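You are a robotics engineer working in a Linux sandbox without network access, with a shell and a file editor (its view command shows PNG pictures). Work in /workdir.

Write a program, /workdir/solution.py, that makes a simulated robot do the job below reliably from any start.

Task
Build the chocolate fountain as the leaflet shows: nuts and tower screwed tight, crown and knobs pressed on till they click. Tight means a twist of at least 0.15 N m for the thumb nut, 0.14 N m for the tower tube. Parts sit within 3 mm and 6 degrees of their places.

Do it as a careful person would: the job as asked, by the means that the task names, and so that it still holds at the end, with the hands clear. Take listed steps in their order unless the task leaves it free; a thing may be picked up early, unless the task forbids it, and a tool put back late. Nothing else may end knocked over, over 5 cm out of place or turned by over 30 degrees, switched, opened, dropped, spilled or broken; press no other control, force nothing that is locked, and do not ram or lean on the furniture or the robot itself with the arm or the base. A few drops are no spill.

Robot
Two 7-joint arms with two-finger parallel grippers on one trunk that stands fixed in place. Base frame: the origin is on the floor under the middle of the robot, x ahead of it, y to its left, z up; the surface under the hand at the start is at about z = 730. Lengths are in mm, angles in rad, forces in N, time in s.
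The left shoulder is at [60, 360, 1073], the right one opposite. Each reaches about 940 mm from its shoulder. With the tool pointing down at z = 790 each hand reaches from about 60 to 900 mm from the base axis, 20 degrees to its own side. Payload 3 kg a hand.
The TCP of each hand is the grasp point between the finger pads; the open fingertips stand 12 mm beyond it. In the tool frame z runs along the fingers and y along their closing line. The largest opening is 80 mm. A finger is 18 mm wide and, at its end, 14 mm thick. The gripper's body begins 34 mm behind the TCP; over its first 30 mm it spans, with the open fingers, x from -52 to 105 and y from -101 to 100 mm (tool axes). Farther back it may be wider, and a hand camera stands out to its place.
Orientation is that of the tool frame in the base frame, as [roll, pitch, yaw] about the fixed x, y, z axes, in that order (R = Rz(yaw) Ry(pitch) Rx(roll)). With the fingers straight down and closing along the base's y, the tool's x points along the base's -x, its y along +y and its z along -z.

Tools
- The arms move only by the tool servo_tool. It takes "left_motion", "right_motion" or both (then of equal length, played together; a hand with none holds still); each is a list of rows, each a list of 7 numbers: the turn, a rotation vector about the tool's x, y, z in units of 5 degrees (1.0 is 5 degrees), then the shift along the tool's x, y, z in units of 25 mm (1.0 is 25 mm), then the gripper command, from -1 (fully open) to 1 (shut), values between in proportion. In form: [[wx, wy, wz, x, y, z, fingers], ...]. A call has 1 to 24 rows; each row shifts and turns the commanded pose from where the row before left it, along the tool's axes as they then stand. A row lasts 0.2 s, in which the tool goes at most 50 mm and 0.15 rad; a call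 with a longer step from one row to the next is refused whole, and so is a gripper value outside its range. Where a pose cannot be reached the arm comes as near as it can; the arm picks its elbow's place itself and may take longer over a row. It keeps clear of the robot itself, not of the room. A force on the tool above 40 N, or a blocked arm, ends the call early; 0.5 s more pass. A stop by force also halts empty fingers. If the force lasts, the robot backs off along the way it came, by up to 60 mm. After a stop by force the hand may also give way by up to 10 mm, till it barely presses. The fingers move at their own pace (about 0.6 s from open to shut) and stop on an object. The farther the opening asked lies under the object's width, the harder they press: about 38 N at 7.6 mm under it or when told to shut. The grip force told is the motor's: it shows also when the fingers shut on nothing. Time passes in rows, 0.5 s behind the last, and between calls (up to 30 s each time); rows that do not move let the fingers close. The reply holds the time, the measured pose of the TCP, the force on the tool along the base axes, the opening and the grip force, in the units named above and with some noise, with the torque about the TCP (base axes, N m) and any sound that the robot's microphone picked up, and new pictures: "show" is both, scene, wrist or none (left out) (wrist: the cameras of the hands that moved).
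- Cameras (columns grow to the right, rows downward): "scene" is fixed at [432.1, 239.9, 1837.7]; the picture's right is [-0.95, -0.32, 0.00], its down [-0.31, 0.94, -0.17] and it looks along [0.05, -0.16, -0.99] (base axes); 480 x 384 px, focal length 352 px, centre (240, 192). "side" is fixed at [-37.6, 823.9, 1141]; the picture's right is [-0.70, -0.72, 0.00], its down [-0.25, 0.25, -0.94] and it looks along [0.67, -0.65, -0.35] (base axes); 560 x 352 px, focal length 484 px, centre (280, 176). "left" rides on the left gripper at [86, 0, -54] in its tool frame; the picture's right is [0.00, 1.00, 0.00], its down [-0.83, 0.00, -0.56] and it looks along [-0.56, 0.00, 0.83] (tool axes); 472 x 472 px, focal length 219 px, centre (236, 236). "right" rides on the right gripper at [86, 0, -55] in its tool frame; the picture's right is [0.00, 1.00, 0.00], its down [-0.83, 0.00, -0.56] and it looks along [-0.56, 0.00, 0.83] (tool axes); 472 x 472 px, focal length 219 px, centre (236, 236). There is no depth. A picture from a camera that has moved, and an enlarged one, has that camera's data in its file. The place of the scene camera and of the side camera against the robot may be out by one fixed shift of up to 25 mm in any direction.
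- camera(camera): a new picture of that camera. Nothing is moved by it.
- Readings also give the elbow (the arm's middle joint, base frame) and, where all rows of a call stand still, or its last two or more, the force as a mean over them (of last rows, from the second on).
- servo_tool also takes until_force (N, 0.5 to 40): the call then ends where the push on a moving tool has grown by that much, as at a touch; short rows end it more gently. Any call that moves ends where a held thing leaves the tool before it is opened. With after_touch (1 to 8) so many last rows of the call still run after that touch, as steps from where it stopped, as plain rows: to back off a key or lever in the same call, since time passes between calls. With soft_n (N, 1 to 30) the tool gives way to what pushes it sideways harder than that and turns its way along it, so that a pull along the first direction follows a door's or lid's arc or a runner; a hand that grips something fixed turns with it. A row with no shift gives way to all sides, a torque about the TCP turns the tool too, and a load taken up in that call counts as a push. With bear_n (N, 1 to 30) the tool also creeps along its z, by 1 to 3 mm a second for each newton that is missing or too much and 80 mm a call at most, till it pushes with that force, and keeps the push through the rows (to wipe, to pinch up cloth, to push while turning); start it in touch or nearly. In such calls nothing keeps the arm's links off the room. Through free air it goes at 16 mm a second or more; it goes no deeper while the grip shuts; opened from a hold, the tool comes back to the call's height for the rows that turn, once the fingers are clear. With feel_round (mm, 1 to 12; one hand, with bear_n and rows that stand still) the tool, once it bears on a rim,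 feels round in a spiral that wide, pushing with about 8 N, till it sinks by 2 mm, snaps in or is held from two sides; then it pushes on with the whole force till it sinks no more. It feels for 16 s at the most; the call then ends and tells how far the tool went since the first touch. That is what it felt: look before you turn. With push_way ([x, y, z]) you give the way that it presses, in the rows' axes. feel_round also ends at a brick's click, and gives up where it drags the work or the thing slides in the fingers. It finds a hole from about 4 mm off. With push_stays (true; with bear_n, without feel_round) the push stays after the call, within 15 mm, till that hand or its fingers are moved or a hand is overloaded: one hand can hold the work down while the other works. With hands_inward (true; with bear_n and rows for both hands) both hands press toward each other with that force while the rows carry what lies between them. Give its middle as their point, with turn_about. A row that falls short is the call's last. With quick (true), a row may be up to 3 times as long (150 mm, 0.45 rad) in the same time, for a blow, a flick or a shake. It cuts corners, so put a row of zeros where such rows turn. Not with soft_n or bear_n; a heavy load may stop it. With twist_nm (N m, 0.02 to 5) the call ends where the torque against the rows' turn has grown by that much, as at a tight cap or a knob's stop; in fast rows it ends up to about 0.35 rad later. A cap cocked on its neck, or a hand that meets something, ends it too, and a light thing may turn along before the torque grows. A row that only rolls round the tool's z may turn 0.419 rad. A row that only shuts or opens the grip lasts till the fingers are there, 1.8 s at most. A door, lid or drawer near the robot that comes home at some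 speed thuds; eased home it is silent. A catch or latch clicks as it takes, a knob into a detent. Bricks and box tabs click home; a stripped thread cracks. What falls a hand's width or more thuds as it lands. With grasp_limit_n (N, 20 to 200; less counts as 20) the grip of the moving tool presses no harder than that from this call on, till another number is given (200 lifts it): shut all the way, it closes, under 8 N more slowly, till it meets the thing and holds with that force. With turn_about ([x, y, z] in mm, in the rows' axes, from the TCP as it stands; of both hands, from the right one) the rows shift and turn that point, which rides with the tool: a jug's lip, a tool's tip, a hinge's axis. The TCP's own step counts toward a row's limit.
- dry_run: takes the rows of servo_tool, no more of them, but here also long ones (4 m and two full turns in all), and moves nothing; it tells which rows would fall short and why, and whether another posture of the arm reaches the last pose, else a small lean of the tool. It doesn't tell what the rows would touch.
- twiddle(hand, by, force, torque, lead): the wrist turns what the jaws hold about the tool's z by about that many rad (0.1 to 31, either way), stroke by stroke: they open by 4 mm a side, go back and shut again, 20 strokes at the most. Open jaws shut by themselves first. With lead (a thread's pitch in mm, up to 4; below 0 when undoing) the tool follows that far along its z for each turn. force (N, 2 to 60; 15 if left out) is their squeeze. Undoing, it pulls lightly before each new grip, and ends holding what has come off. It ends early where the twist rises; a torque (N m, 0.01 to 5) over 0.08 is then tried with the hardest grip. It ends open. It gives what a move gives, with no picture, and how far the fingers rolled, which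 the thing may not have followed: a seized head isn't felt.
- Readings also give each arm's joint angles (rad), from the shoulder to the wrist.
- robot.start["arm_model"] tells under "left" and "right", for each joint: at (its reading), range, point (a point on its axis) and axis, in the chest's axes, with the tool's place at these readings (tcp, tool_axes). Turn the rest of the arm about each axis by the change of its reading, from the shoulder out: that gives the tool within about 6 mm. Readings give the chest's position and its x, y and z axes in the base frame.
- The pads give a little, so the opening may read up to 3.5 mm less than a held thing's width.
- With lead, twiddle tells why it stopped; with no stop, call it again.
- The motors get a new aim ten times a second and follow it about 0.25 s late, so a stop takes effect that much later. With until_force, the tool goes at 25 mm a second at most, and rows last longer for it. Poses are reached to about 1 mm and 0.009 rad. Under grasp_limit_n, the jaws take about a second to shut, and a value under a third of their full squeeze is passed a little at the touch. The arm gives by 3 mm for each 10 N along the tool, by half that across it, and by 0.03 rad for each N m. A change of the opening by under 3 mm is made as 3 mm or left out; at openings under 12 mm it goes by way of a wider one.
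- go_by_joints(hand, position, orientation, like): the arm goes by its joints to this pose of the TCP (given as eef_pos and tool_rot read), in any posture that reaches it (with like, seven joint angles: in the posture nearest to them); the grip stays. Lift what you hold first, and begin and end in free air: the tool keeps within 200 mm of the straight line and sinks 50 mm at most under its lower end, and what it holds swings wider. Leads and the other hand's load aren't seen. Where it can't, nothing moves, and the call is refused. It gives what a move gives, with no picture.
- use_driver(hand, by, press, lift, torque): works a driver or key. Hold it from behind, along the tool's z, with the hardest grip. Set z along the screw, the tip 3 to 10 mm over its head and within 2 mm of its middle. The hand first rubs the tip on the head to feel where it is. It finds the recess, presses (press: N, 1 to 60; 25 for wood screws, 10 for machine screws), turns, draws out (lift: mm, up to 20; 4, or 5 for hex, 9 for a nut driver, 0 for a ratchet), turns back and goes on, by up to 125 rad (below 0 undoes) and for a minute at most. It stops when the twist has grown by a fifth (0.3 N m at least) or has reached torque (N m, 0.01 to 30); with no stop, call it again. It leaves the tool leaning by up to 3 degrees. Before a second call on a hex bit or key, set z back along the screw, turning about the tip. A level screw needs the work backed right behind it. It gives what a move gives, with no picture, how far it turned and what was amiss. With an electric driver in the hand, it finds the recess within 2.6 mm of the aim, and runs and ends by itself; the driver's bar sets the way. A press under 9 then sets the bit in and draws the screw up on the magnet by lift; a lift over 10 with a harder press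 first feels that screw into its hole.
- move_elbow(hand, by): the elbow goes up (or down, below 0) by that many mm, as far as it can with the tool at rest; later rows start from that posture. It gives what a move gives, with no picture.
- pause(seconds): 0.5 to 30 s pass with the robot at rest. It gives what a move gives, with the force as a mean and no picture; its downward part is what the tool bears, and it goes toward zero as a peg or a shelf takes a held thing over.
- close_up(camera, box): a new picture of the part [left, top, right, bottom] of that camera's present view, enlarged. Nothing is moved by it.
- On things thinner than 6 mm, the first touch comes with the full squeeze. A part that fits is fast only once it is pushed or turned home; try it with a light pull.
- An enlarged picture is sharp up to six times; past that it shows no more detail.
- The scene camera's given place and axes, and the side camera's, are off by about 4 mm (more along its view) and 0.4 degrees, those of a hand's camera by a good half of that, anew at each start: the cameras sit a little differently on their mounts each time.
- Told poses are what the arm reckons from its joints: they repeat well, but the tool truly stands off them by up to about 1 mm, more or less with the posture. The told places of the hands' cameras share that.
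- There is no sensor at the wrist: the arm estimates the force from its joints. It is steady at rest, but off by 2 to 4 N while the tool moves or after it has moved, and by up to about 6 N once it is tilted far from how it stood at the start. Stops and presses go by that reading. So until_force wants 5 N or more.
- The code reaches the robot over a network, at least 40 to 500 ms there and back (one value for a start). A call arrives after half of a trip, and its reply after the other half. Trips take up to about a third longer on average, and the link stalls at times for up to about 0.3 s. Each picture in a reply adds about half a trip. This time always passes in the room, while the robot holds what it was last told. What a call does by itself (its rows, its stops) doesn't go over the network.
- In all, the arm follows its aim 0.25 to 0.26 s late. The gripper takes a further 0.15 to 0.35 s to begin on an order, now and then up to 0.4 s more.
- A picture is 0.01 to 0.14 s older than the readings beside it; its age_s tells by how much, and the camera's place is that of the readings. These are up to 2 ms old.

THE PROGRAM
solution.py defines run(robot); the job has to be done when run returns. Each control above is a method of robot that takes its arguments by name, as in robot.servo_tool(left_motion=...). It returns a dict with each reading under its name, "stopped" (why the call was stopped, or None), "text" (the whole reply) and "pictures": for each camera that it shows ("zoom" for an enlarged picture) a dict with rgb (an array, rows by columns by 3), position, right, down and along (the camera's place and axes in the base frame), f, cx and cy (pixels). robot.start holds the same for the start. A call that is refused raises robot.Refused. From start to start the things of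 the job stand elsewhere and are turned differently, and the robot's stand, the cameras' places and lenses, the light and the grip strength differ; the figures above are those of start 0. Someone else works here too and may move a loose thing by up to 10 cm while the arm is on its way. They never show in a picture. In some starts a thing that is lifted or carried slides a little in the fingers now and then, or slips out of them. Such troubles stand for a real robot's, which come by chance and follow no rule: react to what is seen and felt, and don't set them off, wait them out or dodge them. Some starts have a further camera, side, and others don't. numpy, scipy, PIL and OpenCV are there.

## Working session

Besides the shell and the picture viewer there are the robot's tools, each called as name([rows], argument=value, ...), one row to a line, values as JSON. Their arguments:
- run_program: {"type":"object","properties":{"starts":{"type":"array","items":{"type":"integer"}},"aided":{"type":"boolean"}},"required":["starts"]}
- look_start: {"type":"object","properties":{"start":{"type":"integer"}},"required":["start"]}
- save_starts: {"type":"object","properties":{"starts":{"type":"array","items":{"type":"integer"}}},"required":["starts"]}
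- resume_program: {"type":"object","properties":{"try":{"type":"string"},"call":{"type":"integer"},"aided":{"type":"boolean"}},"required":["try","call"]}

Start 0 reads:
t: 0.0
left_eef_pos: [387.6, 337.6, 1082.9]
left_tool_rot: [3.142, 0.0, -3.14]
left_ft_force: [0.0, 0.0, 0.0]
left_moment: [0.0, 0.0, 0.0]
left_opening: 79.9
left_grip_force: 0.1
left_joint angles: [0.052, -0.716, 0.016, 2.691, 0.01, 1.164, 0.059]
left_elbow: [-85.0, 366.0, 1366.1]
right_eef_pos: [622.9, -125.6, 995.4]
right_tool_rot: [-3.142, 0.0, -3.142]
right_ft_force: [0.0, 0.0, 0.0]
right_moment: [0.0, 0.0, 0.0]
right_opening: 79.9
right_grip_force: 0.0
right_joint angles: [0.305, 0.26, 0.096, 1.929, -0.03, 0.955, 0.415]
right_elbow: [211.1, -304.0, 1356.9]
chest position: [0.1, -0.1, 1072.9]
chest axes: [[1.0, 0.0004, 0.0], [-0.0004, 1.0, 0.0], [0.0, 0.0, 1.0]]
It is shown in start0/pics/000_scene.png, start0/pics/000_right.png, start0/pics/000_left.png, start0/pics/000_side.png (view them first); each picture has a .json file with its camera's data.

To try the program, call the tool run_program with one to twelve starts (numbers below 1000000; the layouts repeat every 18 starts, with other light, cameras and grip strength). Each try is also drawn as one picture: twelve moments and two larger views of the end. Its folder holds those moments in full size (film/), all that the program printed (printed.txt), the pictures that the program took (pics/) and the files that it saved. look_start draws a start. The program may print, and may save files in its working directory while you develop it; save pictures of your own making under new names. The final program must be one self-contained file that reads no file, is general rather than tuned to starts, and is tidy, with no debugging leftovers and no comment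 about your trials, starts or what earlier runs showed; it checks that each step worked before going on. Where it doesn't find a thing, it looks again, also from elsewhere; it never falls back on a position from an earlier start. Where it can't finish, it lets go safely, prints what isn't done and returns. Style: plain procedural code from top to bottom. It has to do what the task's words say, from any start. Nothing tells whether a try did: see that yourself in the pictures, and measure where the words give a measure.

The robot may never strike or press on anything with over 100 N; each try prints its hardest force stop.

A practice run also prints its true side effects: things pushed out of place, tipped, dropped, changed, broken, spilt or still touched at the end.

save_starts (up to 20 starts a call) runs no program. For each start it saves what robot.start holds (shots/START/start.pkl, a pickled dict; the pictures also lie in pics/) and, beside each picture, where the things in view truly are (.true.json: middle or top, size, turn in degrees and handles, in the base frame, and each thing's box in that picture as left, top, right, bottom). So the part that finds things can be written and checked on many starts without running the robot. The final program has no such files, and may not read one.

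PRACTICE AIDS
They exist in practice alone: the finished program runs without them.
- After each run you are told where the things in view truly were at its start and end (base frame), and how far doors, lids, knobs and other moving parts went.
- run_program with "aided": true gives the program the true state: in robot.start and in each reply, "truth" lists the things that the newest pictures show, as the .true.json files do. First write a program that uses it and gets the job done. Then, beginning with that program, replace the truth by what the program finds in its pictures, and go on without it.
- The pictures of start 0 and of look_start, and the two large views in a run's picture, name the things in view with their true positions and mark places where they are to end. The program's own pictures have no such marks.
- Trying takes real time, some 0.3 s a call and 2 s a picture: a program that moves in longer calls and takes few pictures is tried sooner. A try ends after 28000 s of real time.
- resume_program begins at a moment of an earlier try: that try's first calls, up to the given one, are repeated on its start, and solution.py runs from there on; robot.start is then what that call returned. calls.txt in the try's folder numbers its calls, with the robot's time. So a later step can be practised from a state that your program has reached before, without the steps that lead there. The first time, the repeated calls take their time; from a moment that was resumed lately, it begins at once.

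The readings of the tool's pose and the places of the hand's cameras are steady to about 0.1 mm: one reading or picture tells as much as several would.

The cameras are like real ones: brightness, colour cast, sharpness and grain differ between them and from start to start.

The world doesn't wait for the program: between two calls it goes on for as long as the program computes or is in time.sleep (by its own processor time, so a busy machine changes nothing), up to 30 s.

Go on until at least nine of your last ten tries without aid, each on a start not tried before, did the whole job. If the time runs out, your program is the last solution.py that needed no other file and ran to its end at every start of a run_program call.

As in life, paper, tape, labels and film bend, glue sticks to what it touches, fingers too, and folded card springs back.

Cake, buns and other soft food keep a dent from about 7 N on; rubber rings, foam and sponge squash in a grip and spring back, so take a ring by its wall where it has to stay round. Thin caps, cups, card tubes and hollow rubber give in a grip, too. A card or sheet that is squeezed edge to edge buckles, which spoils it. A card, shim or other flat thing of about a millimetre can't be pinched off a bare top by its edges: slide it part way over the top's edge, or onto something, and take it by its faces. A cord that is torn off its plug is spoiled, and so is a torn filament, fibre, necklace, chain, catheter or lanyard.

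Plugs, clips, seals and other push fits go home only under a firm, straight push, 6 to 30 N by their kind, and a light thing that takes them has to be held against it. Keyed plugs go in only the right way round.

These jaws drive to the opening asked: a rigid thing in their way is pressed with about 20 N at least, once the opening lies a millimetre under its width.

```bash
cd /workdir; ls -laR . | head -60; cat start0/pics/*.json; nproc; free -g; python3 -V
```

```text
.:
total 16
drwxr-xr-x  4 agent agent 4096 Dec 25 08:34 .
drwxr-xr-x 22 root  root  4096 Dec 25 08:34 ..
drwxr-xr-x  2 agent agent 4096 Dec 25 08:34 pics
drwxr-xr-x  3 agent agent 4096 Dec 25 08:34 start0

./pics:
total 8
drwxr-xr-x 2 agent agent 4096 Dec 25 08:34 .
drwxr-xr-x 4 agent agent 4096 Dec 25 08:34 ..

./start0:
total 12
drwxr-xr-x 3 agent agent 4096 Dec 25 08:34 .
drwxr-xr-x 4 agent agent 4096 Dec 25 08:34 ..
drwxr-xr-x 2 agent agent 4096 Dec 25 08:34 pics

./start0/pics:
total 1244
drwxr-xr-x 2 agent agent   4096 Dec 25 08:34 .
drwxr-xr-x 3 agent agent   4096 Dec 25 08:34 ..
-rw-r--r-- 1 agent agent    190 Jan  1  1970 000_left.json
-rw-r--r-- 1 agent agent 300412 Jan  1  1970 000_left.png
-rw-r--r-- 1 agent agent    196 Jan  1  1970 000_right.json
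-rw-r--r-- 1 agent agent 282028 Jan  1  1970 000_right.png
-rw-r--r-- 1 agent agent    195 Jan  1  1970 000_scene.json
-rw-r--r-- 1 agent agent 323714 Jan  1  1970 000_scene.png
-rw-r--r-- 1 agent agent    197 Jan  1  1970 000_side.json
-rw-r--r-- 1 agent agent 335440 Jan  1  1970 000_side.png
{"position": [302.5, 337.4, 1136.8], "right": [-0.0021, 1.0, -0.0015], "down": [0.827, 0.0027, 0.5623], "along": [0.5623, -0.0, -0.827], "f": 219.4, "cx": 236.0, "cy": 236.0, "age_s": 0.086}{"position": [536.7, -125.8, 1049.8], "right": [-0.0001, 1.0, -0.0021], "down": [0.8277, 0.0013, 0.5612], "along": [0.5612, -0.0017, -0.8277], "f": 219.4, "cx": 236.0, "cy": 236.0, "age_s": 0.079}{"position": [432.1, 239.9, 1837.7], "right": [-0.9483, -0.3175, 0.0], "down": [-0.3132, 0.9353, -0.1651], "along": [0.0524, -0.1565, -0.9863], "f": 352.5, "cx": 240.0, "cy": 192.0, "age_s": 0.1}{"position": [-37.6, 823.9, 1141.0], "right": [-0.6986, -0.7155, 0.0], "down": [-0.2532, 0.2472, -0.9353], "along": [0.6692, -0.6534, -0.3539], "f": 483.6, "cx": 280.0, "cy": 176.0, "age_s": 0.076}2
               total        used        free      shared  buff/cache   available
Mem:               3           0           3           0           0           3
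Swap:              0           0           0
Python 3.13.15
```

View /workdir/start0/pics/000_scene.png

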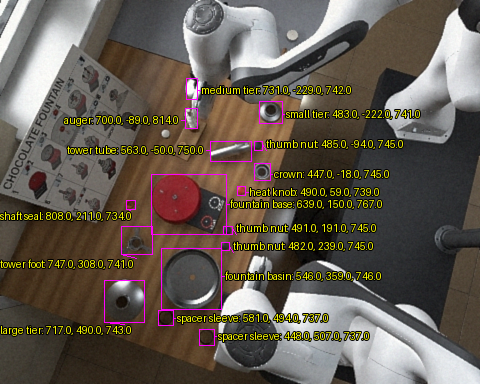

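View /workdir/start0/pics/000_right.png

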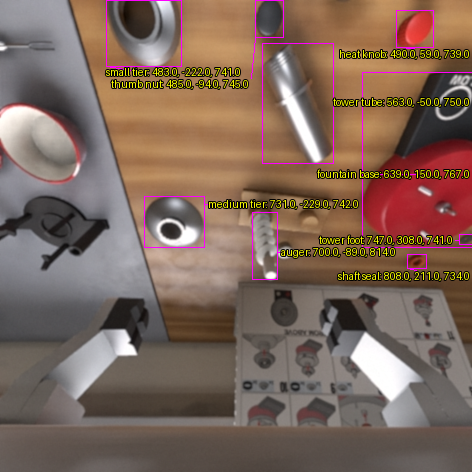

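View /workdir/start0/pics/000_left.png

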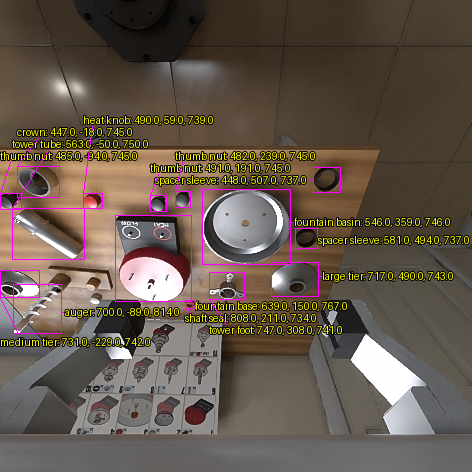

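View /workdir/start0/pics/000_side.png

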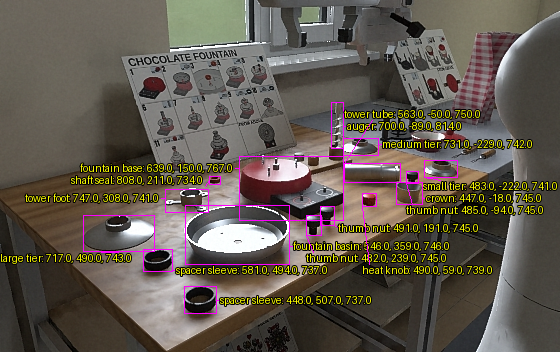

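save_starts(starts=[0,1,2,3,4,5,6,7,8,9,10,11,12,13,14,15,16,17])

```text
shots/0: start.pkl, pics/000_scene.true.json, pics/000_right.true.json, pics/000_left.true.json, pics/000_side.true.json
shots/1: start.pkl, pics/000_scene.true.json, pics/000_right.true.json, pics/000_left.true.json, pics/000_side.true.json
shots/2: start.pkl, pics/000_scene.true.json, pics/000_right.true.json, pics/000_left.true.json, pics/000_side.true.json
shots/3: start.pkl, pics/000_scene.true.json, pics/000_right.true.json, pics/000_left.true.json, pics/000_side.true.json
shots/4: start.pkl, pics/000_scene.true.json, pics/000_right.true.json, pics/000_left.true.json, pics/000_side.true.json
shots/5: start.pkl, pics/000_scene.true.json, pics/000_right.true.json, pics/000_left.true.json, pics/000_side.true.json
shots/6: start.pkl, pics/000_scene.true.json, pics/000_right.true.json, pics/000_left.true.json, pics/000_side.true.json
shots/7: start.pkl, pics/000_scene.true.json, pics/000_right.true.json, pics/000_left.true.json, pics/000_side.true.json
shots/8: start.pkl, pics/000_scene.true.json, pics/000_right.true.json, pics/000_left.true.json, pics/000_side.true.json
shots/9: start.pkl, pics/000_scene.true.json, pics/000_right.true.json, pics/000_left.true.json, pics/000_side.true.json
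shots/10: start.pkl, pics/000_scene.true.json, pics/000_right.true.json, pics/000_left.true.json, pics/000_side.true.json
shots/11: start.pkl, pics/000_scene.true.json, pics/000_right.true.json, pics/000_left.true.json, pics/000_side.true.json
shots/12: start.pkl, pics/000_scene.true.json, pics/000_right.true.json, pics/000_left.true.json, pics/000_side.true.json
shots/13: start.pkl, pics/000_scene.true.json, pics/000_right.true.json, pics/000_left.true.json, pics/000_side.true.json
shots/14: start.pkl, pics/000_scene.true.json, pics/000_right.true.json, pics/000_left.true.json, pics/000_side.true.json
shots/15: start.pkl, pics/000_scene.true.json, pics/000_right.true.json, pics/000_left.true.json, pics/000_side.true.json
shots/16: start.pkl, pics/000_scene.true.json, pics/000_right.true.json, pics/000_left.true.json, pics/000_side.true.json
shots/17: start.pkl, pics/000_scene.true.json, pics/000_right.true.json, pics/000_left.true.json, pics/000_side.true.json
```

```bash
cd /workdir; ls shots shots/0 shots/0/pics; cat shots/0/pics/*scene.true.json; python3 -c "
import pickle
d=pickle.load(open('shots/0/start.pkl','rb'))
for k,v in d.items():
    if k!='pictures': print(k, v)
print(d['pictures'].keys())
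"; pip list 2>/dev/null
```

```text
shots:
0
1
10
11
12
13
14
15
16
17
2
3
4
5
6
7
8
9

shots/0:
pics
start.pkl

shots/0/pics:
000_left.json
000_left.png
000_left.true.json
000_right.json
000_right.png
000_right.true.json
000_scene.json
000_scene.png
000_scene.true.json
000_side.json
000_side.png
000_side.true.json
{"time_s": 0.0, "things": [{"name": "fountain base", "centre": [639.0, 150.0, 767.0], "size": [160.0, 222.0, 75.0], "yaw": -93.0, "tilt": 0, "foot_top_z": [730.0, 805.0], "box": [151, 174, 226, 234]}, {"name": "fountain basin", "centre": [546.0, 359.0, 746.0], "size": [176.0, 173.0, 32.0], "yaw": -90.0, "tilt": 0, "foot_top_z": [730.0, 762.0], "box": [161, 248, 221, 309]}, {"name": "shaft seal", "centre": [808.0, 211.0, 734.0], "size": [26.0, 26.0, 9.0], "yaw": -132.0, "tilt": 0, "foot_top_z": [730.0, 739.0], "box": [126, 200, 135, 209]}, {"name": "tower foot", "centre": [747.0, 308.0, 741.0], "size": [94.0, 84.0, 23.0], "yaw": -159.0, "tilt": 0, "foot_top_z": [730.0, 753.0], "box": [121, 226, 152, 254]}, {"name": "auger", "centre": [700.0, -89.0, 814.0], "size": [25.0, 25.0, 143.0], "yaw": -97.0, "tilt": 0, "foot_top_z": [742.0, 885.0], "box": [185, 108, 197, 128]}, {"name": "large tier", "centre": [717.0, 490.0, 743.0], "size": [120.0, 117.0, 27.0], "yaw": -103.0, "tilt": 0, "foot_top_z": [730.0, 757.0], "box": [104, 280, 144, 322]}, {"name": "spacer sleeve", "centre": [448.0, 507.0, 737.0], "size": [43.0, 43.0, 14.0], "yaw": 115.0, "tilt": 0, "foot_top_z": [730.0, 744.0], "box": [199, 329, 214, 345]}, {"name": "medium tier", "centre": [731.0, -229.0, 742.0], "size": [98.0, 96.0, 25.0], "yaw": 170.0, "tilt": 0, "foot_top_z": [730.0, 755.0], "box": [186, 78, 197, 99]}, {"name": "spacer sleeve", "centre": [581.0, 494.0, 737.0], "size": [43.0, 43.0, 14.0], "yaw":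 118.0, "tilt": 0, "foot_top_z": [730.0, 744.0], "box": [158, 310, 173, 325]}, {"name": "small tier", "centre": [483.0, -222.0, 741.0], "size": [76.0, 74.0, 23.0], "yaw": 45.0, "tilt": 0, "foot_top_z": [730.0, 753.0], "box": [259, 101, 282, 123]}, {"name": "thumb nut", "centre": [491.0, 191.0, 745.0], "size": [25.0, 25.0, 30.0], "yaw": 139.0, "tilt": 0, "foot_top_z": [730.0, 760.0], "box": [223, 226, 232, 234]}, {"name": "thumb nut", "centre": [482.0, 239.0, 745.0], "size": [25.0, 25.0, 30.0], "yaw": 177.0, "tilt": 0, "foot_top_z": [730.0, 760.0], "box": [221, 242, 229, 250]}, {"name": "thumb nut", "centre": [485.0, -94.0, 745.0], "size": [25.0, 25.0, 30.0], "yaw": 112.0, "tilt": 0, "foot_top_z": [730.0, 760.0], "box": [254, 141, 262, 150]}, {"name": "tower tube", "centre": [563.0, -50.0, 750.0], "size": [43.0, 43.0, 124.0], "yaw": 117.0, "tilt": 93, "foot_top_z": [719.0, 782.0], "box": [210, 141, 251, 161]}, {"name": "crown", "centre": [447.0, -18.0, 745.0], "size": [52.0, 52.0, 30.0], "yaw": -8.0, "tilt": 0, "foot_top_z": [730.0, 760.0], "box": [254, 163, 270, 180]}, {"name": "heat knob", "centre": [490.0, 59.0, 739.0], "size": [25.0, 25.0, 18.0], "yaw": 150.0, "tilt": 0, "foot_top_z": [730.0, 748.0], "box": [237, 186, 245, 195]}]}stopped None
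text t: 0.0
left_eef_pos: [387.6, 337.6, 1082.9]
left_tool_rot: [3.142, 0.0, -3.14]
left_ft_force: [0.0, 0.0, 0.0]
left_moment: [0.0, 0.0, 0.0]
left_opening: 79.9
left_grip_force: 0.1
left_joint angles: [0.052, -0.716, 0.016, 2.691, 0.01, 1.164, 0.059]
left_elbow: [-85.0, 366.0, 1366.1]
right_eef_pos: [622.9, -125.6, 995.4]
right_tool_rot: [-3.142, 0.0, -3.142]
right_ft_force: [0.0, 0.0, 0.0]
right_moment: [0.0, 0.0, 0.0]
right_opening: 79.9
right_grip_force: 0.0
right_joint angles: [0.305, 0.26, 0.096, 1.929, -0.03, 0.955, 0.415]
right_elbow: [211.1, -304.0, 1356.9]
chest position: [0.1, -0.1, 1072.9]
chest axes: [[1.0, 0.0004, 0.0], [-0.0004, 1.0, 0.0], [0.0, 0.0, 1.0]]
t 0.0
left_eef_pos [387.6, 337.6, 1082.9]
left_tool_rot [3.142, 0.0, -3.14]
left_ft_force [0.0, 0.0, 0.0]
left_moment [0.0, 0.0, 0.0]
left_opening 79.9
left_grip_force 0.1
left_joint angles [0.052, -0.716, 0.016, 2.691, 0.01, 1.164, 0.059]
left_elbow [-85.0, 366.0, 1366.1]
right_eef_pos [622.9, -125.6, 995.4]
right_tool_rot [-3.142, 0.0, -3.142]
right_ft_force [0.0, 0.0, 0.0]
right_moment [0.0, 0.0, 0.0]
right_opening 79.9
right_grip_force 0.0
right_joint angles [0.305, 0.26, 0.096, 1.929, -0.03, 0.955, 0.415]
right_elbow [211.1, -304.0, 1356.9]
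chest position [0.1, -0.1, 1072.9]
chest axes [[1.0, 0.0004, 0.0], [-0.0004, 1.0, 0.0], [0.0, 0.0, 1.0]]
arm_model {'left': {'at': [0.05149, -0.71576, 0.01536, 2.692, 0.01117, 1.16483, 0.05952], 'range': [[-2.86234, 2.86234], [-1.72788, 1.72788], [-2.86234, 2.86234], [0.10472, 3.03687], [-2.86234, 2.86234], [-0.57596, 3.12414], [-3.64774, 2.07694]], 'point': [[60.0, 360.0, 0.0], [60.0, 360.0, 0.0], [-147.1, 370.7, 238.5], [-85.0, 366.2, 292.6], [299.7, 342.7, 216.9], [299.7, 342.7, 216.9], [387.6, 337.5, 109.9]], 'axis': [[0.0, 0.0, -1.0], [0.0515, 0.9987, 0.0], [0.6553, -0.0338, -0.7546], [0.063, 0.998, 0.0101], [-0.9173, 0.054, 0.3946], [0.0587, 0.9983, -0.0002], [-0.0004, 0.0002, 1.0]], 'slides': [False, False, False, False, False, False, False], 'tcp': [387.6, 337.5, 9.9], 'tool_axes': [[-1.0, -0.0008, -0.0004], [-0.0008, 1.0, -0.0002], [0.0004, -0.0002, -1.0]]}, 'right': {'at': [0.30456, 0.2604, 0.09564, 1.92807, -0.03037, 0.95557, 0.41556], 'range': [[-2.86234, 2.86234], [-1.72788, 1.72788], [-2.86234, 2.86234], [0.10472, 3.03687], [-2.86234, 2.86234], [-0.57596, 3.12414], [-3.64774, 2.07694]], 'point': [[60.0, -360.0, 0.0], [60.0, -360.0, 0.0], [137.6, -335.6, 305.3], [211.0, -304.3, 284.2], [542.4, -161.2, 129.5], [542.4, -161.2, 129.5], [622.9, -125.8, 22.4]], 'axis': [[0.0, 0.0, 1.0], [-0.2999, 0.954, 0.0], [0.2456, 0.0772, 0.9663], [-0.3865, 0.922, 0.0246], [0.747, 0.3286, -0.578], [-0.4028, 0.9153, -0.0002], [-0.0008, -0.0006, -1.0]], 'slides': [False, False, False, False, False, False, False], 'tcp': [622.8, -125.9, -77.6], 'tool_axes': [[-1.0, 0.001, 0.0008], [0.001, 1.0, -0.0006], [-0.0008, -0.0006, -1.0]]}}
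dict_keys(['scene', 'right', 'left', 'side'])
```

```bash
cd /workdir; python3 -c "
import numpy, scipy, PIL, cv2
print(numpy.__version__, scipy.__version__, PIL.__version__, cv2.__version__)
try:
    import matplotlib; print('mpl')
except Exception as e: print(e)
for m in ['torch','sklearn','skimage','numba','mujoco']:
    try:
        __import__(m); print(m)
    except Exception as e: print(e)
"; which gcc g++ cc
python3 - <<'E'
import json,glob,pickle
import numpy as np
for s in range(18):
    d=pickle.load(open(f'shots/{s}/start.pkl','rb'))
    print('==',s,list(d['pictures'].keys()), d['left_eef_pos'], d['right_eef_pos'], d['pictures']['scene']['position'], d['chest position'])
    th={}
    for f in glob.glob(f'shots/{s}/pics/*.true.json'):
        for t in json.load(open(f))['things']:
            th[(t['name'],tuple(t['centre']))]=t
    print('; '.join(f"{k[0]} {int(k[1][0])},{int(k[1][1])},{int(k[1][2])} y{int(t['yaw'])} t{t['tilt']}" for k,t in sorted(th.items())))
E
```

```text
2.3.5 1.16.1 12.3.0 4.12.0
No module named 'matplotlib'
No module named 'torch'
No module named 'sklearn'
No module named 'skimage'
No module named 'numba'
mujoco
== 0 ['scene', 'right', 'left', 'side'] [387.6, 337.6, 1082.9] [622.9, -125.6, 995.4] [ 432.1  239.9 1837.7] [0.1, -0.1, 1072.9]
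auger 700,-89,814 y-97 t0; crown 447,-18,745 y-8 t0; fountain base 639,150,767 y-93 t0; fountain basin 546,359,746 y-90 t0; heat knob 490,59,739 y150 t0; large tier 717,490,743 y-103 t0; medium tier 731,-229,742 y170 t0; shaft seal 808,211,734 y-132 t0; small tier 483,-222,741 y45 t0; spacer sleeve 448,507,737 y115 t0; spacer sleeve 581,494,737 y118 t0; thumb nut 482,239,745 y177 t0; thumb nut 485,-94,745 y112 t0; thumb nut 491,191,745 y139 t0; tower foot 747,308,741 y-159 t0; tower tube 563,-50,750 y117 t93
== 1 ['scene', 'right', 'left', 'side'] [632.5, 129.7, 1047.1] [567.3, -337.0, 1076.0] [ 913.4  135.9 1795.5] [0.2, 0.0, 1073.1]
auger 836,-295,814 y-69 t0; crown 725,-344,745 y175 t0; fountain base 689,-69,767 y-82 t0; fountain basin 549,199,746 y-87 t0; heat knob 842,-116,739 y-162 t0; large tier 842,248,743 y13 t0; medium tier 853,-415,742 y-153 t0; shaft seal 515,-78,734 y11 t0; small tier 589,-257,741 y-112 t0; spacer sleeve 509,340,737 y-60 t0; spacer sleeve 670,336,737 y-91 t0; thumb nut 548,-378,745 y-27 t0; thumb nut 719,-481,745 y96 t0; thumb nut 733,-206,745 y-22 t0; tower foot 821,89,741 y0 t0; tower tube 654,-466,750 y-164 t93
== 2 ['scene', 'right', 'left', 'side'] [513.8, 260.6, 1089.4] [543.4, -250.9, 1013.7] [ 813.8  389.  2107.1] [-0.1, -0.1, 1072.9]
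auger 640,-191,814 y-77 t0; crown 777,-257,745 y114 t0; fountain base 615,40,767 y-100 t0; fountain basin 496,259,746 y-90 t0; heat knob 407,-317,739 y49 t0; large tier 746,422,743 y102 t0; medium tier 530,-321,742 y-35 t0; shaft seal 440,-63,734 y-67 t0; small tier 511,-147,741 y-69 t0; spacer sleeve 388,442,737 y-84 t0; spacer sleeve 461,399,737 y167 t0; thumb nut 389,-192,745 y171 t0; thumb nut 452,2,745 y120 t0; thumb nut 457,61,745 y-161 t0; tower foot 688,240,741 y68 t0; tower tube 847,-170,750 y-1 t93
== 3 ['scene', 'right', 'left', 'side'] [565.3, 196.9, 1008.9] [497.5, -187.1, 1072.7] [  91.1   11.9 1749.1] [0.2, 0.1, 1073.3]
auger 630,-225,814 y-114 t0; crown 489,-270,745 y98 t0; fountain base 535,-1,767 y-90 t0; fountain basin 446,194,746 y83 t0; heat knob 414,-202,739 y65 t0; large tier 707,336,743 y148 t0; medium tier 621,-337,742 y4 t0; shaft seal 697,19,734 y-86 t0; small tier 478,-379,741 y69 t0; spacer sleeve 367,400,737 y-144 t0; spacer sleeve 561,381,737 y148 t0; thumb nut 356,-75,745 y-32 t0; thumb nut 369,-322,745 y-170 t0; thumb nut 515,-180,745 y-111 t0; tower foot 642,169,741 y154 t0; tower tube 377,-2,750 y180 t93
== 4 ['scene', 'right', 'left', 'side'] [370.8, 419.7, 1039.7] [547.5, -28.4, 1084.0] [ -52.3  420.2 2116.1] [0.1, 0.0, 1073.2]
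auger 576,-91,814 y-90 t0; crown 450,-235,745 y-151 t0; fountain base 489,153,767 y-86 t0; fountain basin 388,391,746 y-74 t0; heat knob 322,-53,739 y101 t0; large tier 593,504,743 y109 t0; medium tier 567,-241,742 y-99 t0; shaft seal 456,18,734 y-121 t0; small tier 334,-239,741 y59 t0; spacer sleeve 298,547,737 y-123 t0; spacer sleeve 402,546,737 y82 t0; thumb nut 326,125,745 y-173 t0; thumb nut 454,-43,745 y-74 t0; thumb nut 636,102,745 y9 t0; tower foot 605,359,741 y-82 t0; tower tube 515,-104,750 y160 t93
== 5 ['scene', 'right', 'left', 'side'] [625.5, 253.1, 1033.1] [544.4, -346.4, 1043.5] [ 187.4  -25.5 1785.9] [0.2, 0.1, 1072.9]
auger 724,-270,814 y-89 t0; crown 765,-353,745 y144 t0; fountain base 627,-33,767 y-89 t0; fountain basin 496,159,746 y-90 t0; heat knob 520,-159,739 y179 t0; large tier 636,319,743 y-90 t0; medium tier 611,-411,742 y-93 t0; shaft seal 435,22,734 y13 t0; small tier 455,-435,741 y-83 t0; spacer sleeve 424,317,737 y70 t0; spacer sleeve 514,318,737 y-47 t0; thumb nut 388,-231,745 y-10 t0; thumb nut 432,-171,745 y138 t0; thumb nut 635,-236,745 y16 t0; tower foot 707,186,741 y-94 t0; tower tube 756,-78,750 y146 t93
== 6 ['scene', 'right', 'left', 'side'] [499.3, 226.1, 1059.9] [532.9, -188.4, 993.7] [ 831.5 -196.9 2204. ] [0.2, 0.0, 1073.1]
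auger 686,-266,814 y-103 t0; crown 396,-127,745 y-46 t0; fountain base 587,-34,767 y-94 t0; fountain basin 476,163,746 y-91 t0; heat knob 522,-202,739 y171 t0; large tier 617,332,743 y-88 t0; medium tier 773,-396,742 y-109 t0; shaft seal 442,29,734 y-180 t0; small tier 442,-307,741 y-102 t0; spacer sleeve 432,334,737 y-176 t0; spacer sleeve 517,311,737 y92 t0; thumb nut 365,-340,745 y20 t0; thumb nut 370,38,745 y-73 t0; thumb nut 421,-47,745 y127 t0; tower foot 668,177,741 y-169 t0; tower tube 542,-290,750 y-79 t93
== 7 ['scene', 'right', 'left', 'side'] [597.6, 281.4, 1043.4] [511.1, -245.6, 1011.9] [ 251.7   29.9 1827.3] [0.1, -0.0, 1072.9]
auger 595,-258,814 y-65 t0; crown 453,-270,745 y-178 t0; fountain base 589,-9,767 y86 t0; fountain basin 446,209,746 y-90 t0; heat knob 334,-319,739 y-88 t0; large tier 640,352,743 y66 t0; medium tier 498,-383,742 y-105 t0; shaft seal 328,144,734 y175 t0; small tier 353,-215,741 y-35 t0; spacer sleeve 375,362,737 y107 t0; spacer sleeve 443,381,737 y92 t0; thumb nut 403,-132,745 y-99 t0; thumb nut 408,72,745 y96 t0; thumb nut 429,11,745 y-24 t0; tower foot 674,161,741 y-110 t0; tower tube 674,-354,750 y-79 t93
== 8 ['scene', 'right', 'left', 'side'] [618.0, 286.6, 1003.0] [648.1, -246.3, 1014.3] [ 2.2210e+02 -1.3000e+00  1.7949e+03] [-0.1, -0.0, 1072.9]
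auger 701,-157,814 y-88 t0; crown 560,-160,745 y92 t0; fountain base 579,56,767 y-92 t0; fountain basin 508,251,746 y-91 t0; heat knob 450,-176,739 y94 t0; large tier 731,399,743 y-97 t0; medium tier 626,-290,742 y-88 t0; shaft seal 637,216,734 y12 t0; small tier 435,-294,741 y115 t0; spacer sleeve 369,182,737 y-12 t0; spacer sleeve 467,427,737 y-178 t0; thumb nut 351,-98,745 y17 t0; thumb nut 383,-35,745 y126 t0; thumb nut 492,-72,745 y-111 t0; tower foot 726,258,741 y-17 t0; tower tube 635,-173,750 y169 t93
== 9 ['scene', 'right', 'left', 'side'] [481.7, 292.4, 999.4] [650.3, -249.8, 1039.2] [ 432.5  237.1 1775.7] [-0.1, 0.1, 1073.0]
auger 776,-241,814 y-90 t0; crown 725,-357,745 y-39 t0; fountain base 685,-1,767 y-90 t0; fountain basin 542,235,746 y-4 t0; heat knob 505,-13,739 y-110 t0; large tier 751,374,743 y-95 t0; medium tier 587,-251,742 y-178 t0; shaft seal 679,262,734 y-3 t0; small tier 604,-384,741 y-173 t0; spacer sleeve 535,390,737 y140 t0; spacer sleeve 618,371,737 y-159 t0; thumb nut 499,105,745 y-162 t0; thumb nut 584,-161,745 y-19 t0; thumb nut 840,118,745 y56 t0; tower foot 811,230,741 y-114 t0; tower tube 728,166,750 y40 t93
== 10 ['scene', 'right', 'left', 'side'] [591.8, 264.4, 1087.7] [580.3, -180.8, 1085.6] [ 233.9  -33.6 1807.3] [0.0, -0.0, 1073.0]
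auger 685,-270,814 y-79 t0; crown 535,-249,745 y-133 t0; fountain base 501,-13,767 y-91 t0; fountain basin 401,225,746 y0 t0; heat knob 378,105,739 y10 t0; large tier 566,365,743 y-91 t0; medium tier 525,-359,742 y10 t0; shaft seal 670,-111,734 y33 t0; small tier 392,-282,741 y-28 t0; spacer sleeve 422,414,737 y-12 t0; spacer sleeve 678,323,737 y-9 t0; thumb nut 328,1,745 y13 t0; thumb nut 361,-171,745 y151 t0; thumb nut 414,-136,745 y-79 t0; tower foot 588,169,741 y-17 t0; tower tube 710,17,750 y113 t93
== 11 ['scene', 'right', 'left', 'side'] [426.1, 311.6, 1063.5] [524.9, -188.0, 1069.2] [ 360.9  196.  1832.8] [0.0, -0.0, 1073.2]
auger 767,-52,814 y-91 t0; crown 548,-105,745 y179 t0; fountain base 609,118,767 y-90 t0; fountain basin 546,359,746 y-90 t0; heat knob 616,-102,739 y21 t0; large tier 686,525,743 y-88 t0; medium tier 691,-200,742 y-34 t0; shaft seal 421,359,734 y38 t0; small tier 524,-236,741 y-84 t0; spacer sleeve 449,535,737 y-60 t0; spacer sleeve 552,499,737 y71 t0; thumb nut 426,-146,745 y-41 t0; thumb nut 452,56,745 y35 t0; thumb nut 493,232,745 y-49 t0; tower foot 731,282,741 y-105 t0; tower tube 845,108,750 y-15 t93
== 12 ['scene', 'right', 'left', 'side'] [548.2, 256.7, 984.0] [641.9, -234.5, 1035.3] [ 319.8  251.5 1816.8] [0.1, -0.0, 1072.9]
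auger 630,-204,814 y-84 t0; crown 406,-131,745 y-70 t0; fountain base 512,25,767 y-84 t0; fountain basin 414,268,746 y-177 t0; heat knob 352,22,739 y-82 t0; large tier 586,419,743 y-90 t0; medium tier 538,-337,742 y-1 t0; shaft seal 673,127,734 y-41 t0; small tier 341,-327,741 y-9 t0; spacer sleeve 374,420,737 y-143 t0; spacer sleeve 474,431,737 y31 t0; thumb nut 333,-24,745 y-91 t0; thumb nut 421,-254,745 y132 t0; thumb nut 730,-219,745 y-35 t0; tower foot 584,242,741 y-126 t0; tower tube 681,-94,750 y-10 t93
== 13 ['scene', 'right', 'left', 'side'] [472.3, 297.3, 1013.2] [616.3, -164.8, 1008.9] [ 478.2  233.6 1864.1] [0.0, -0.0, 1073.0]
auger 661,-129,814 y-100 t0; crown 434,-100,745 y95 t0; fountain base 628,94,767 y-89 t0; fountain basin 481,290,746 y-86 t0; heat knob 499,-73,739 y-60 t0; large tier 634,475,743 y-88 t0; medium tier 676,-278,742 y26 t0; shaft seal 728,363,734 y-36 t0; small tier 526,-258,741 y13 t0; spacer sleeve 397,441,737 y117 t0; spacer sleeve 503,464,737 y143 t0; thumb nut 407,-275,745 y-34 t0; thumb nut 514,-151,745 y123 t0; thumb nut 751,-142,745 y122 t0; tower foot 724,275,741 y-91 t0; tower tube 604,-135,750 y-162 t93
== 14 ['scene', 'right', 'left', 'side'] [575.6, 230.5, 1033.6] [519.2, -252.6, 1028.4] [ 885.6   79.8 2136.6] [-0.2, -0.2, 1073.2]
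auger 691,-242,814 y-99 t0; crown 415,-74,745 y42 t0; fountain base 606,12,767 y-86 t0; fountain basin 546,209,746 y-90 t0; heat knob 472,-277,739 y-121 t0; large tier 722,380,743 y-93 t0; medium tier 753,-344,742 y-91 t0; shaft seal 814,-20,734 y38 t0; small tier 622,-365,741 y-33 t0; spacer sleeve 422,166,737 y91 t0; spacer sleeve 504,372,737 y-35 t0; thumb nut 456,89,745 y74 t0; thumb nut 615,-265,745 y71 t0; thumb nut 796,-187,745 y-69 t0; tower foot 718,217,741 y36 t0; tower tube 420,-182,750 y-141 t93
== 15 ['scene', 'right', 'left', 'side'] [658.9, 204.9, 1045.2] [536.3, -275.6, 1055.7] [ 297.4  212.  1767.3] [-0.1, 0.1, 1073.0]
auger 615,-266,814 y-74 t0; crown 724,-288,745 y-176 t0; fountain base 566,-35,767 y-88 t0; fountain basin 510,160,746 y-92 t0; heat knob 381,-223,739 y19 t0; large tier 827,309,743 y-119 t0; medium tier 596,-421,742 y-90 t0; shaft seal 378,215,734 y-140 t0; small tier 465,-393,741 y18 t0; spacer sleeve 480,347,737 y-33 t0; spacer sleeve 657,332,737 y-159 t0; thumb nut 399,-76,745 y-120 t0; thumb nut 487,-180,745 y102 t0; thumb nut 692,-375,745 y-73 t0; tower foot 695,147,741 y-6 t0; tower tube 545,-234,750 y175 t93
== 16 ['scene', 'right', 'left', 'side'] [526.9, 223.6, 998.0] [449.1, -263.0, 1089.6] [ 445.5  158.8 1884.7] [0.0, -0.1, 1073.0]
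auger 713,-234,813 y-114 t0; crown 516,-361,745 y80 t0; fountain base 682,-5,767 y-84 t0; fountain basin 596,209,746 y-90 t0; heat knob 547,-134,739 y37 t0; large tier 810,303,743 y-94 t0; medium tier 943,-349,742 y-3 t0; shaft seal 848,-115,734 y25 t0; small tier 694,-339,741 y-178 t0; spacer sleeve 514,384,737 y106 t0; spacer sleeve 683,370,737 y71 t0; thumb nut 479,89,745 y22 t0; thumb nut 508,-237,745 y179 t0; thumb nut 560,-231,745 y-102 t0; tower foot 764,155,741 y87 t0; tower tube 659,-181,754 y-132 t83
== 17 ['scene', 'right', 'left', 'side'] [518.6, 346.2, 1067.5] [597.1, -218.8, 1033.6] [ 291.7  473.6 2092.4] [0.1, -0.1, 1073.1]
auger 729,-147,814 y-89 t0; crown 537,-81,745 y-22 t0; fountain base 689,94,767 y-106 t0; fountain basin 546,309,746 y-90 t0; heat knob 547,-153,739 y9 t0; large tier 768,452,743 y-84 t0; medium tier 589,-273,742 y-175 t0; shaft seal 526,129,734 y27 t0; small tier 462,-247,741 y146 t0; spacer sleeve 453,474,737 y-168 t0; spacer sleeve 589,481,737 y-105 t0; thumb nut 461,-37,745 y-74 t0; thumb nut 475,58,745 y73 t0; thumb nut 641,-67,745 y-38 t0; tower foot 755,300,741 y146 t0; tower tube 568,-22,750 y8 t93which: no gcc in (/usr/local/sbin:/usr/local/bin:/usr/sbin:/usr/bin:/sbin:/bin)
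which: no g++ in (/usr/local/sbin:/usr/local/bin:/usr/sbin:/usr/bin:/sbin:/bin)
which: no cc in (/usr/local/sbin:/usr/local/bin:/usr/sbin:/usr/bin:/sbin:/bin)
```

```bash
cd /workdir; mkdir -p v; python3 - <<'E'
from PIL import Image
import numpy as np
ims=[Image.open(f'shots/{s}/pics/000_scene.png') for s in range(18)]
print([i.size for i in ims])
for k in range(2):
    M=Image.new('RGB',(480*3,384*3))
    for i in range(9):
        M.paste(ims[k*9+i],((i%3)*480,(i//3)*384))
    M.save(f'v/scenes{k}.png')
E
```

```text
[(480, 384), (480, 384), (480, 384), (480, 384), (480, 384), (480, 384), (480, 384), (480, 384), (480, 384), (480, 384), (480, 384), (480, 384), (480, 384), (480, 384), (480, 384), (480, 384), (480, 384), (480, 384)]
```

View /workdir/v/scenes0.png

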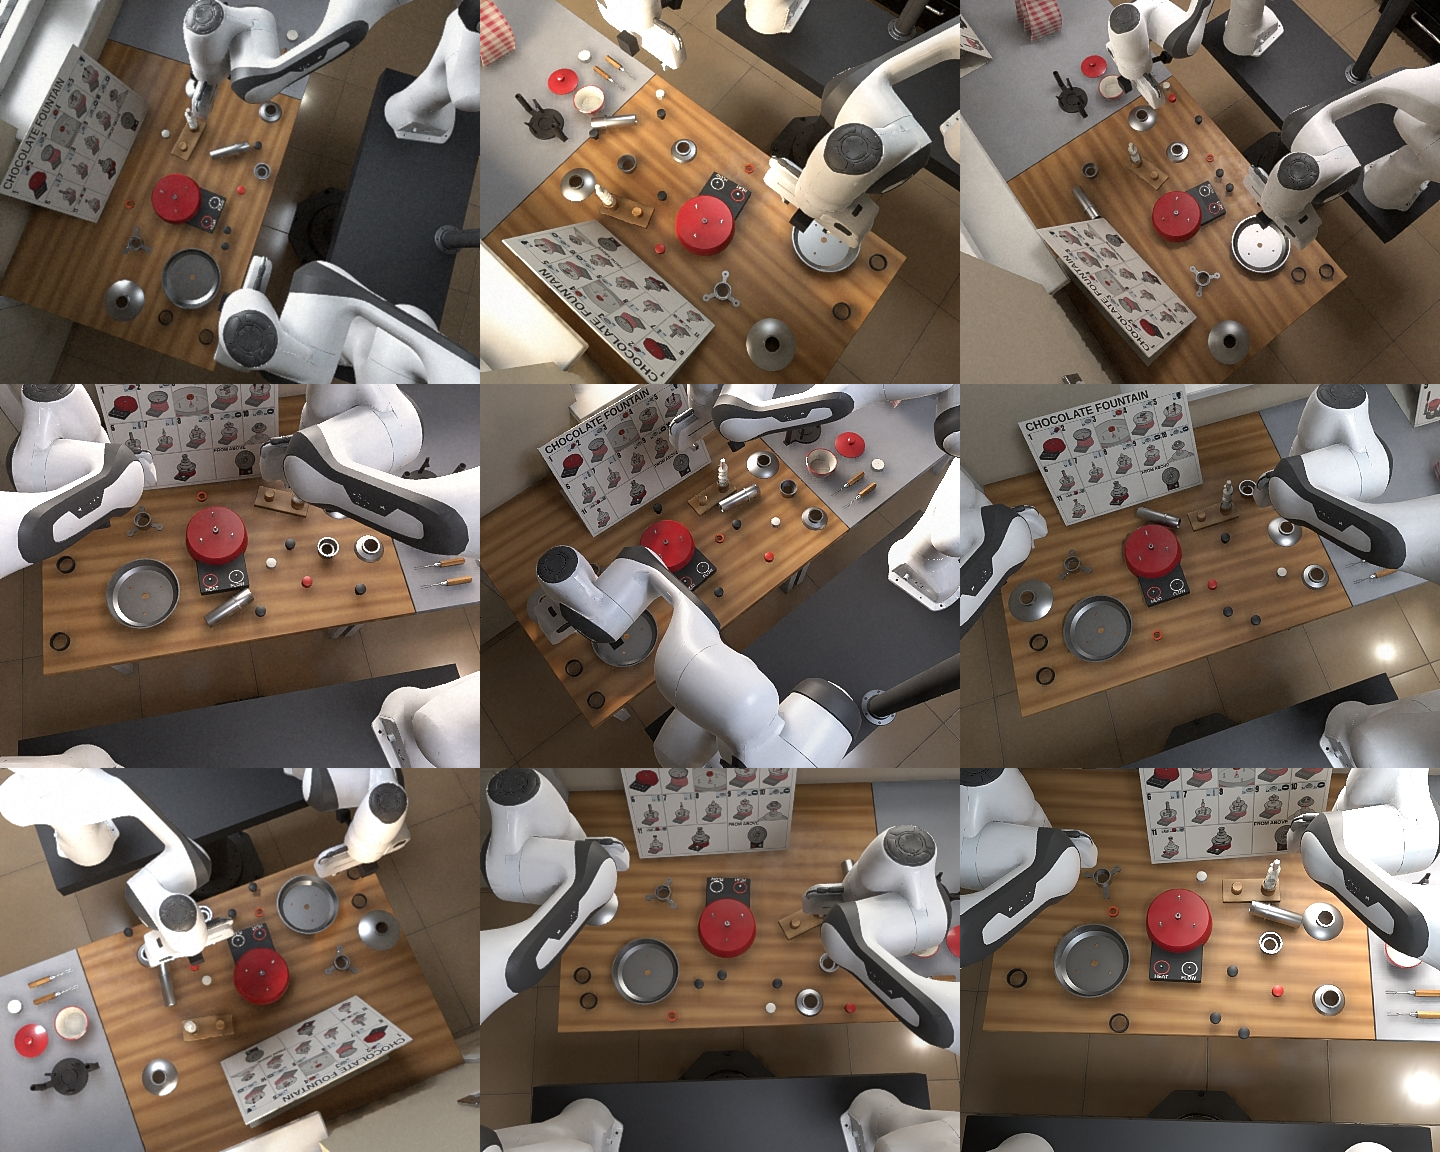

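View /workdir/v/scenes1.png

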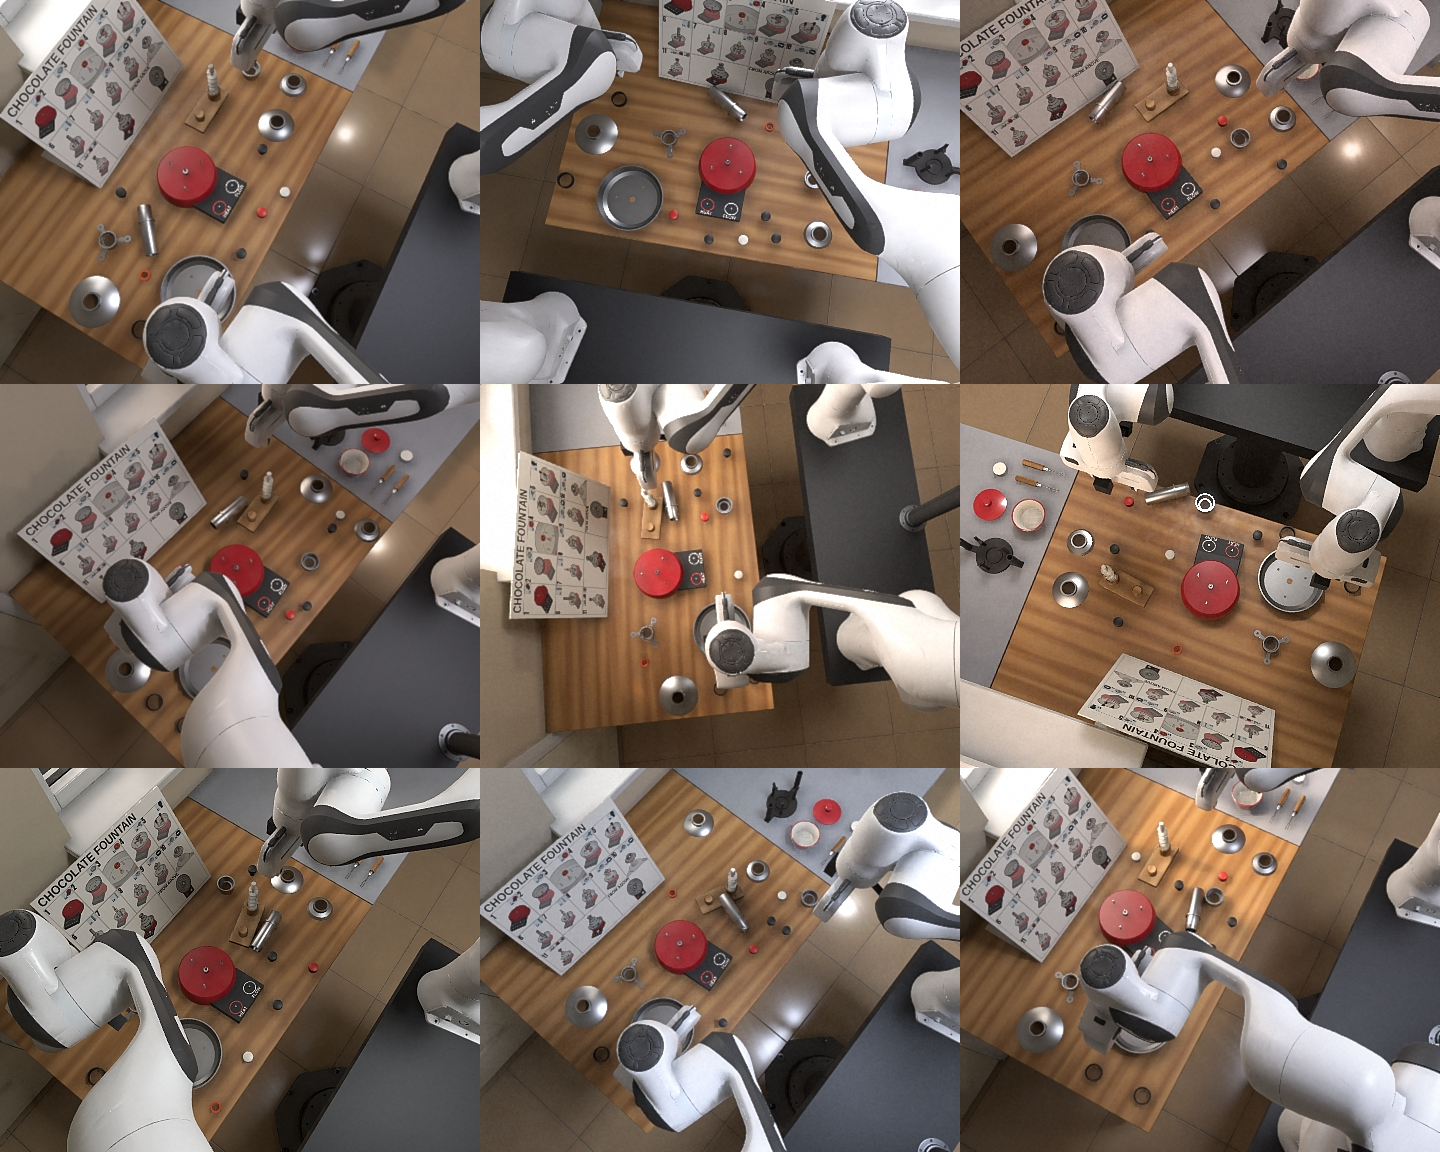

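```bash
cd /workdir; cat > lib0.py <<'E'
import numpy as np, cv2, time
from scipy.spatial.transform import Rotation as Rot
from PIL import Image
DOWN=np.diag([-1.,1,-1])
def Rz(a): return Rot.from_euler('z',a).as_matrix()
def Ry(a): return Rot.from_euler('y',a).as_matrix()
def Rx(a): return Rot.from_euler('x',a).as_matrix()
class S: pass
def pose(r,h):
    return np.array(r[h+'_eef_pos'],float), Rot.from_euler('xyz',r[h+'_tool_rot']).as_matrix()
def rows_to(p0,R0,p1,R1,g,step=40,astep=0.13):
    rv=Rot.from_matrix(R0.T@R1).as_rotvec()
    n=int(max(1,np.ceil(np.linalg.norm(p1-p0)/step),np.ceil(np.linalg.norm(rv)/astep)))
    rows=[];R=R0
    for i in range(n):
        d=R.T@((p1-p0)/n)
        rows.append(list(np.degrees(rv/n)/5)+list(d/25)+[g])
        R=R@Rot.from_rotvec(rv/n).as_matrix()
    return rows
def move(robot,h,p1,R1,g=-1,**kw):
    p0,R0=pose(S.last,h)
    rows=rows_to(p0,R0,np.array(p1,float),R1,g)
    for i in range(0,len(rows),24):
        S.last=robot.servo_tool(**{h+'_motion':rows[i:i+24]},**kw)
    p,R=pose(S.last,h)
    print('move',h,np.round(p1,1),'err',np.round(p-p1,1),np.round(Rot.from_matrix(R1.T@R).as_rotvec(),3),S.last['stopped'],S.last['t'])
    return S.last
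def save(r,name):
    for k,p in r['pictures'].items():
        Image.fromarray(p['rgb']).save(f'{name}.png')
        print(name,k,p['rgb'].shape,{a:b for a,b in p.items() if a!='rgb'})
E
cat lib0.py > solution.py; cat >> solution.py <<'E'
def run(robot):
    S.last=robot.start
    move(robot,'right',[560,-300,1100],DOWN)
    # look at leaflet with the left hand
    move(robot,'left',[640,130,1060],Ry(-0.35)@DOWN)
    r=robot.camera(camera='left'); save(r,'leaf'); print(r['text'])
    for i,b in enumerate([[118,60,354,296]]):
        r=robot.close_up(camera='left',box=b); save(r,f'leafz{i}'); print(r['text'])
    r=robot.close_up(camera='side',box=[115,35,305,180]); save(r,'leafside')
E
```

```text
(no output)
```

run_program(starts=[0], aided=true)

```text
start 0: the program ran to its end; ended at 6 s after 5 calls; force stops 0; side effects: none; picture: runs/002_start0/film.png
truly, at the start (base frame, mm): fountain base middle [639.0, 150.0, 767.0], turned -93.0 degrees; fountain basin middle [546.0, 359.0, 746.0], turned -90.0 degrees; shaft seal middle [808.0, 211.0, 734.0], turned -132.0 degrees; tower foot middle [747.0, 308.0, 741.0], turned -159.0 degrees; auger middle [700.0, -89.0, 814.0], turned -97.0 degrees; large tier middle [717.0, 490.0, 743.0], turned -103.0 degrees; spacer sleeve middle [448.0, 507.0, 737.0], turned 115.0 degrees; medium tier middle [731.0, -229.0, 742.0], turned 170.0 degrees; spacer sleeve middle [581.0, 494.0, 737.0], turned 118.0 degrees; small tier middle [483.0, -222.0, 741.0], turned 45.0 degrees; thumb nut middle [491.0, 191.0, 745.0], turned 139.0 degrees; thumb nut middle [482.0, 239.0, 745.0], turned 177.0 degrees; thumb nut middle [485.0, -94.0, 745.0], turned 112.0 degrees; tower tube middle [563.0, -50.0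, 750.0], turned 117.0 degrees; crown middle [447.0, -18.0, 745.0], turned -8.0 degrees; heat knob middle [490.0, 59.0, 739.0], turned 150.0 degrees
truly, at the end (base frame, mm): fountain base middle [639.0, 150.0, 767.0], turned -93.0 degrees; fountain basin middle [546.0, 359.0, 746.0], turned -90.0 degrees; shaft seal middle [808.0, 211.0, 734.0], turned -132.0 degrees; tower foot middle [747.0, 308.0, 741.0], turned -159.0 degrees; auger middle [700.0, -89.0, 814.0], turned -97.0 degrees; large tier middle [717.0, 490.0, 743.0], turned -103.0 degrees; spacer sleeve middle [448.0, 507.0, 737.0], turned 115.0 degrees; medium tier middle [731.0, -229.0, 742.0], turned 170.0 degrees; spacer sleeve middle [581.0, 494.0, 737.0], turned 118.0 degrees; small tier middle [483.0, -222.0, 741.0], turned 45.0 degrees; thumb nut middle [491.0, 191.0, 745.0], turned 139.0 degrees; thumb nut middle [482.0, 239.0, 745.0], turned 177.0 degrees; thumb nut middle [485.0, -94.0, 745.0], turned 112.0 degrees; tower tube middle [563.0, -50.0, 750.0], turned 117.0 degrees; crown middle [447.0, -18.0, 745.0], turned -8.0 degrees; heat knob middle [490.0, 59.0, 739.0], turned 150.0 degrees
move right [ 560 -300 1100] err [-0.5 -0.5 -0.6] [-0.002 -0.     0.   ] None 1.9
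move left [ 640  130 1060] err [-0.2 -0.8  0.3] [-0.001  0.001 -0.   ] None 4.4
leaf left (472, 472, 3) {'position': array([ 541.5,  129.6, 1080.9]), 'right': array([-0.0012,  1.    , -0.0024]), 'down': array([0.5826, 0.0027, 0.8127]), 'along': array([ 8.127e-01, -4.000e-04, -5.827e-01]), 'f': 219.4, 'cx': 236.0, 'cy': 236.0, 'age_s': 0.079}
taken
leafz0 zoom (472, 472, 3) {'position': array([ 541.5,  129.9, 1080.9]), 'right': array([-0.0013,  1.    , -0.0025]), 'down': array([0.5822, 0.0028, 0.813 ]), 'along': array([ 8.130e-01, -5.000e-04, -5.822e-01]), 'f': 438.8, 'cx': 236.0, 'cy': 352.0, 'age_s': 0.084}
2.00 times; it has an f, cx and cy of its own
leafside zoom (352, 560, 3) {'position': array([ -37.6,  823.9, 1141. ]), 'right': array([-0.6986, -0.7155,  0.    ]), 'down': array([-0.2532,  0.2472, -0.9353]), 'along': array([ 0.6692, -0.6534, -0.3539]), 'f': 1173.9, 'cx': 449.9, 'cy': 342.3, 'age_s': 0.092}
```

```bash
cd /workdir; ls -R runs/002_start0; cat runs/002_start0/calls.txt; ls
```

```text
runs/002_start0:
calls.txt
film
film.png
leaf.png
leafside.png
leafz0.png
pics
printed.txt
solution.py

runs/002_start0/film:
00_0s.png
01_0s.png
02_0s.png
03_5s.png
04_5s.png
05_5s.png
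06_5s.png
07_5s.png
08_5s.png
09_6s.png
10_6s.png
11_6s.png

runs/002_start0/pics:
000_left.json
000_left.png
000_right.json
000_right.png
000_scene.json
000_scene.png
000_side.json
000_side.png
003_left.json
003_left.png
004_zoom.json
004_zoom.png
006_zoom.json
006_zoom.png
1 1.9 s servo_tool
2 4.4 s servo_tool
3 4.7 s camera
4 5.2 s close_up
5 5.8 s close_up
lib0.py
pics
runs
shots
solution.py
start0
v
```

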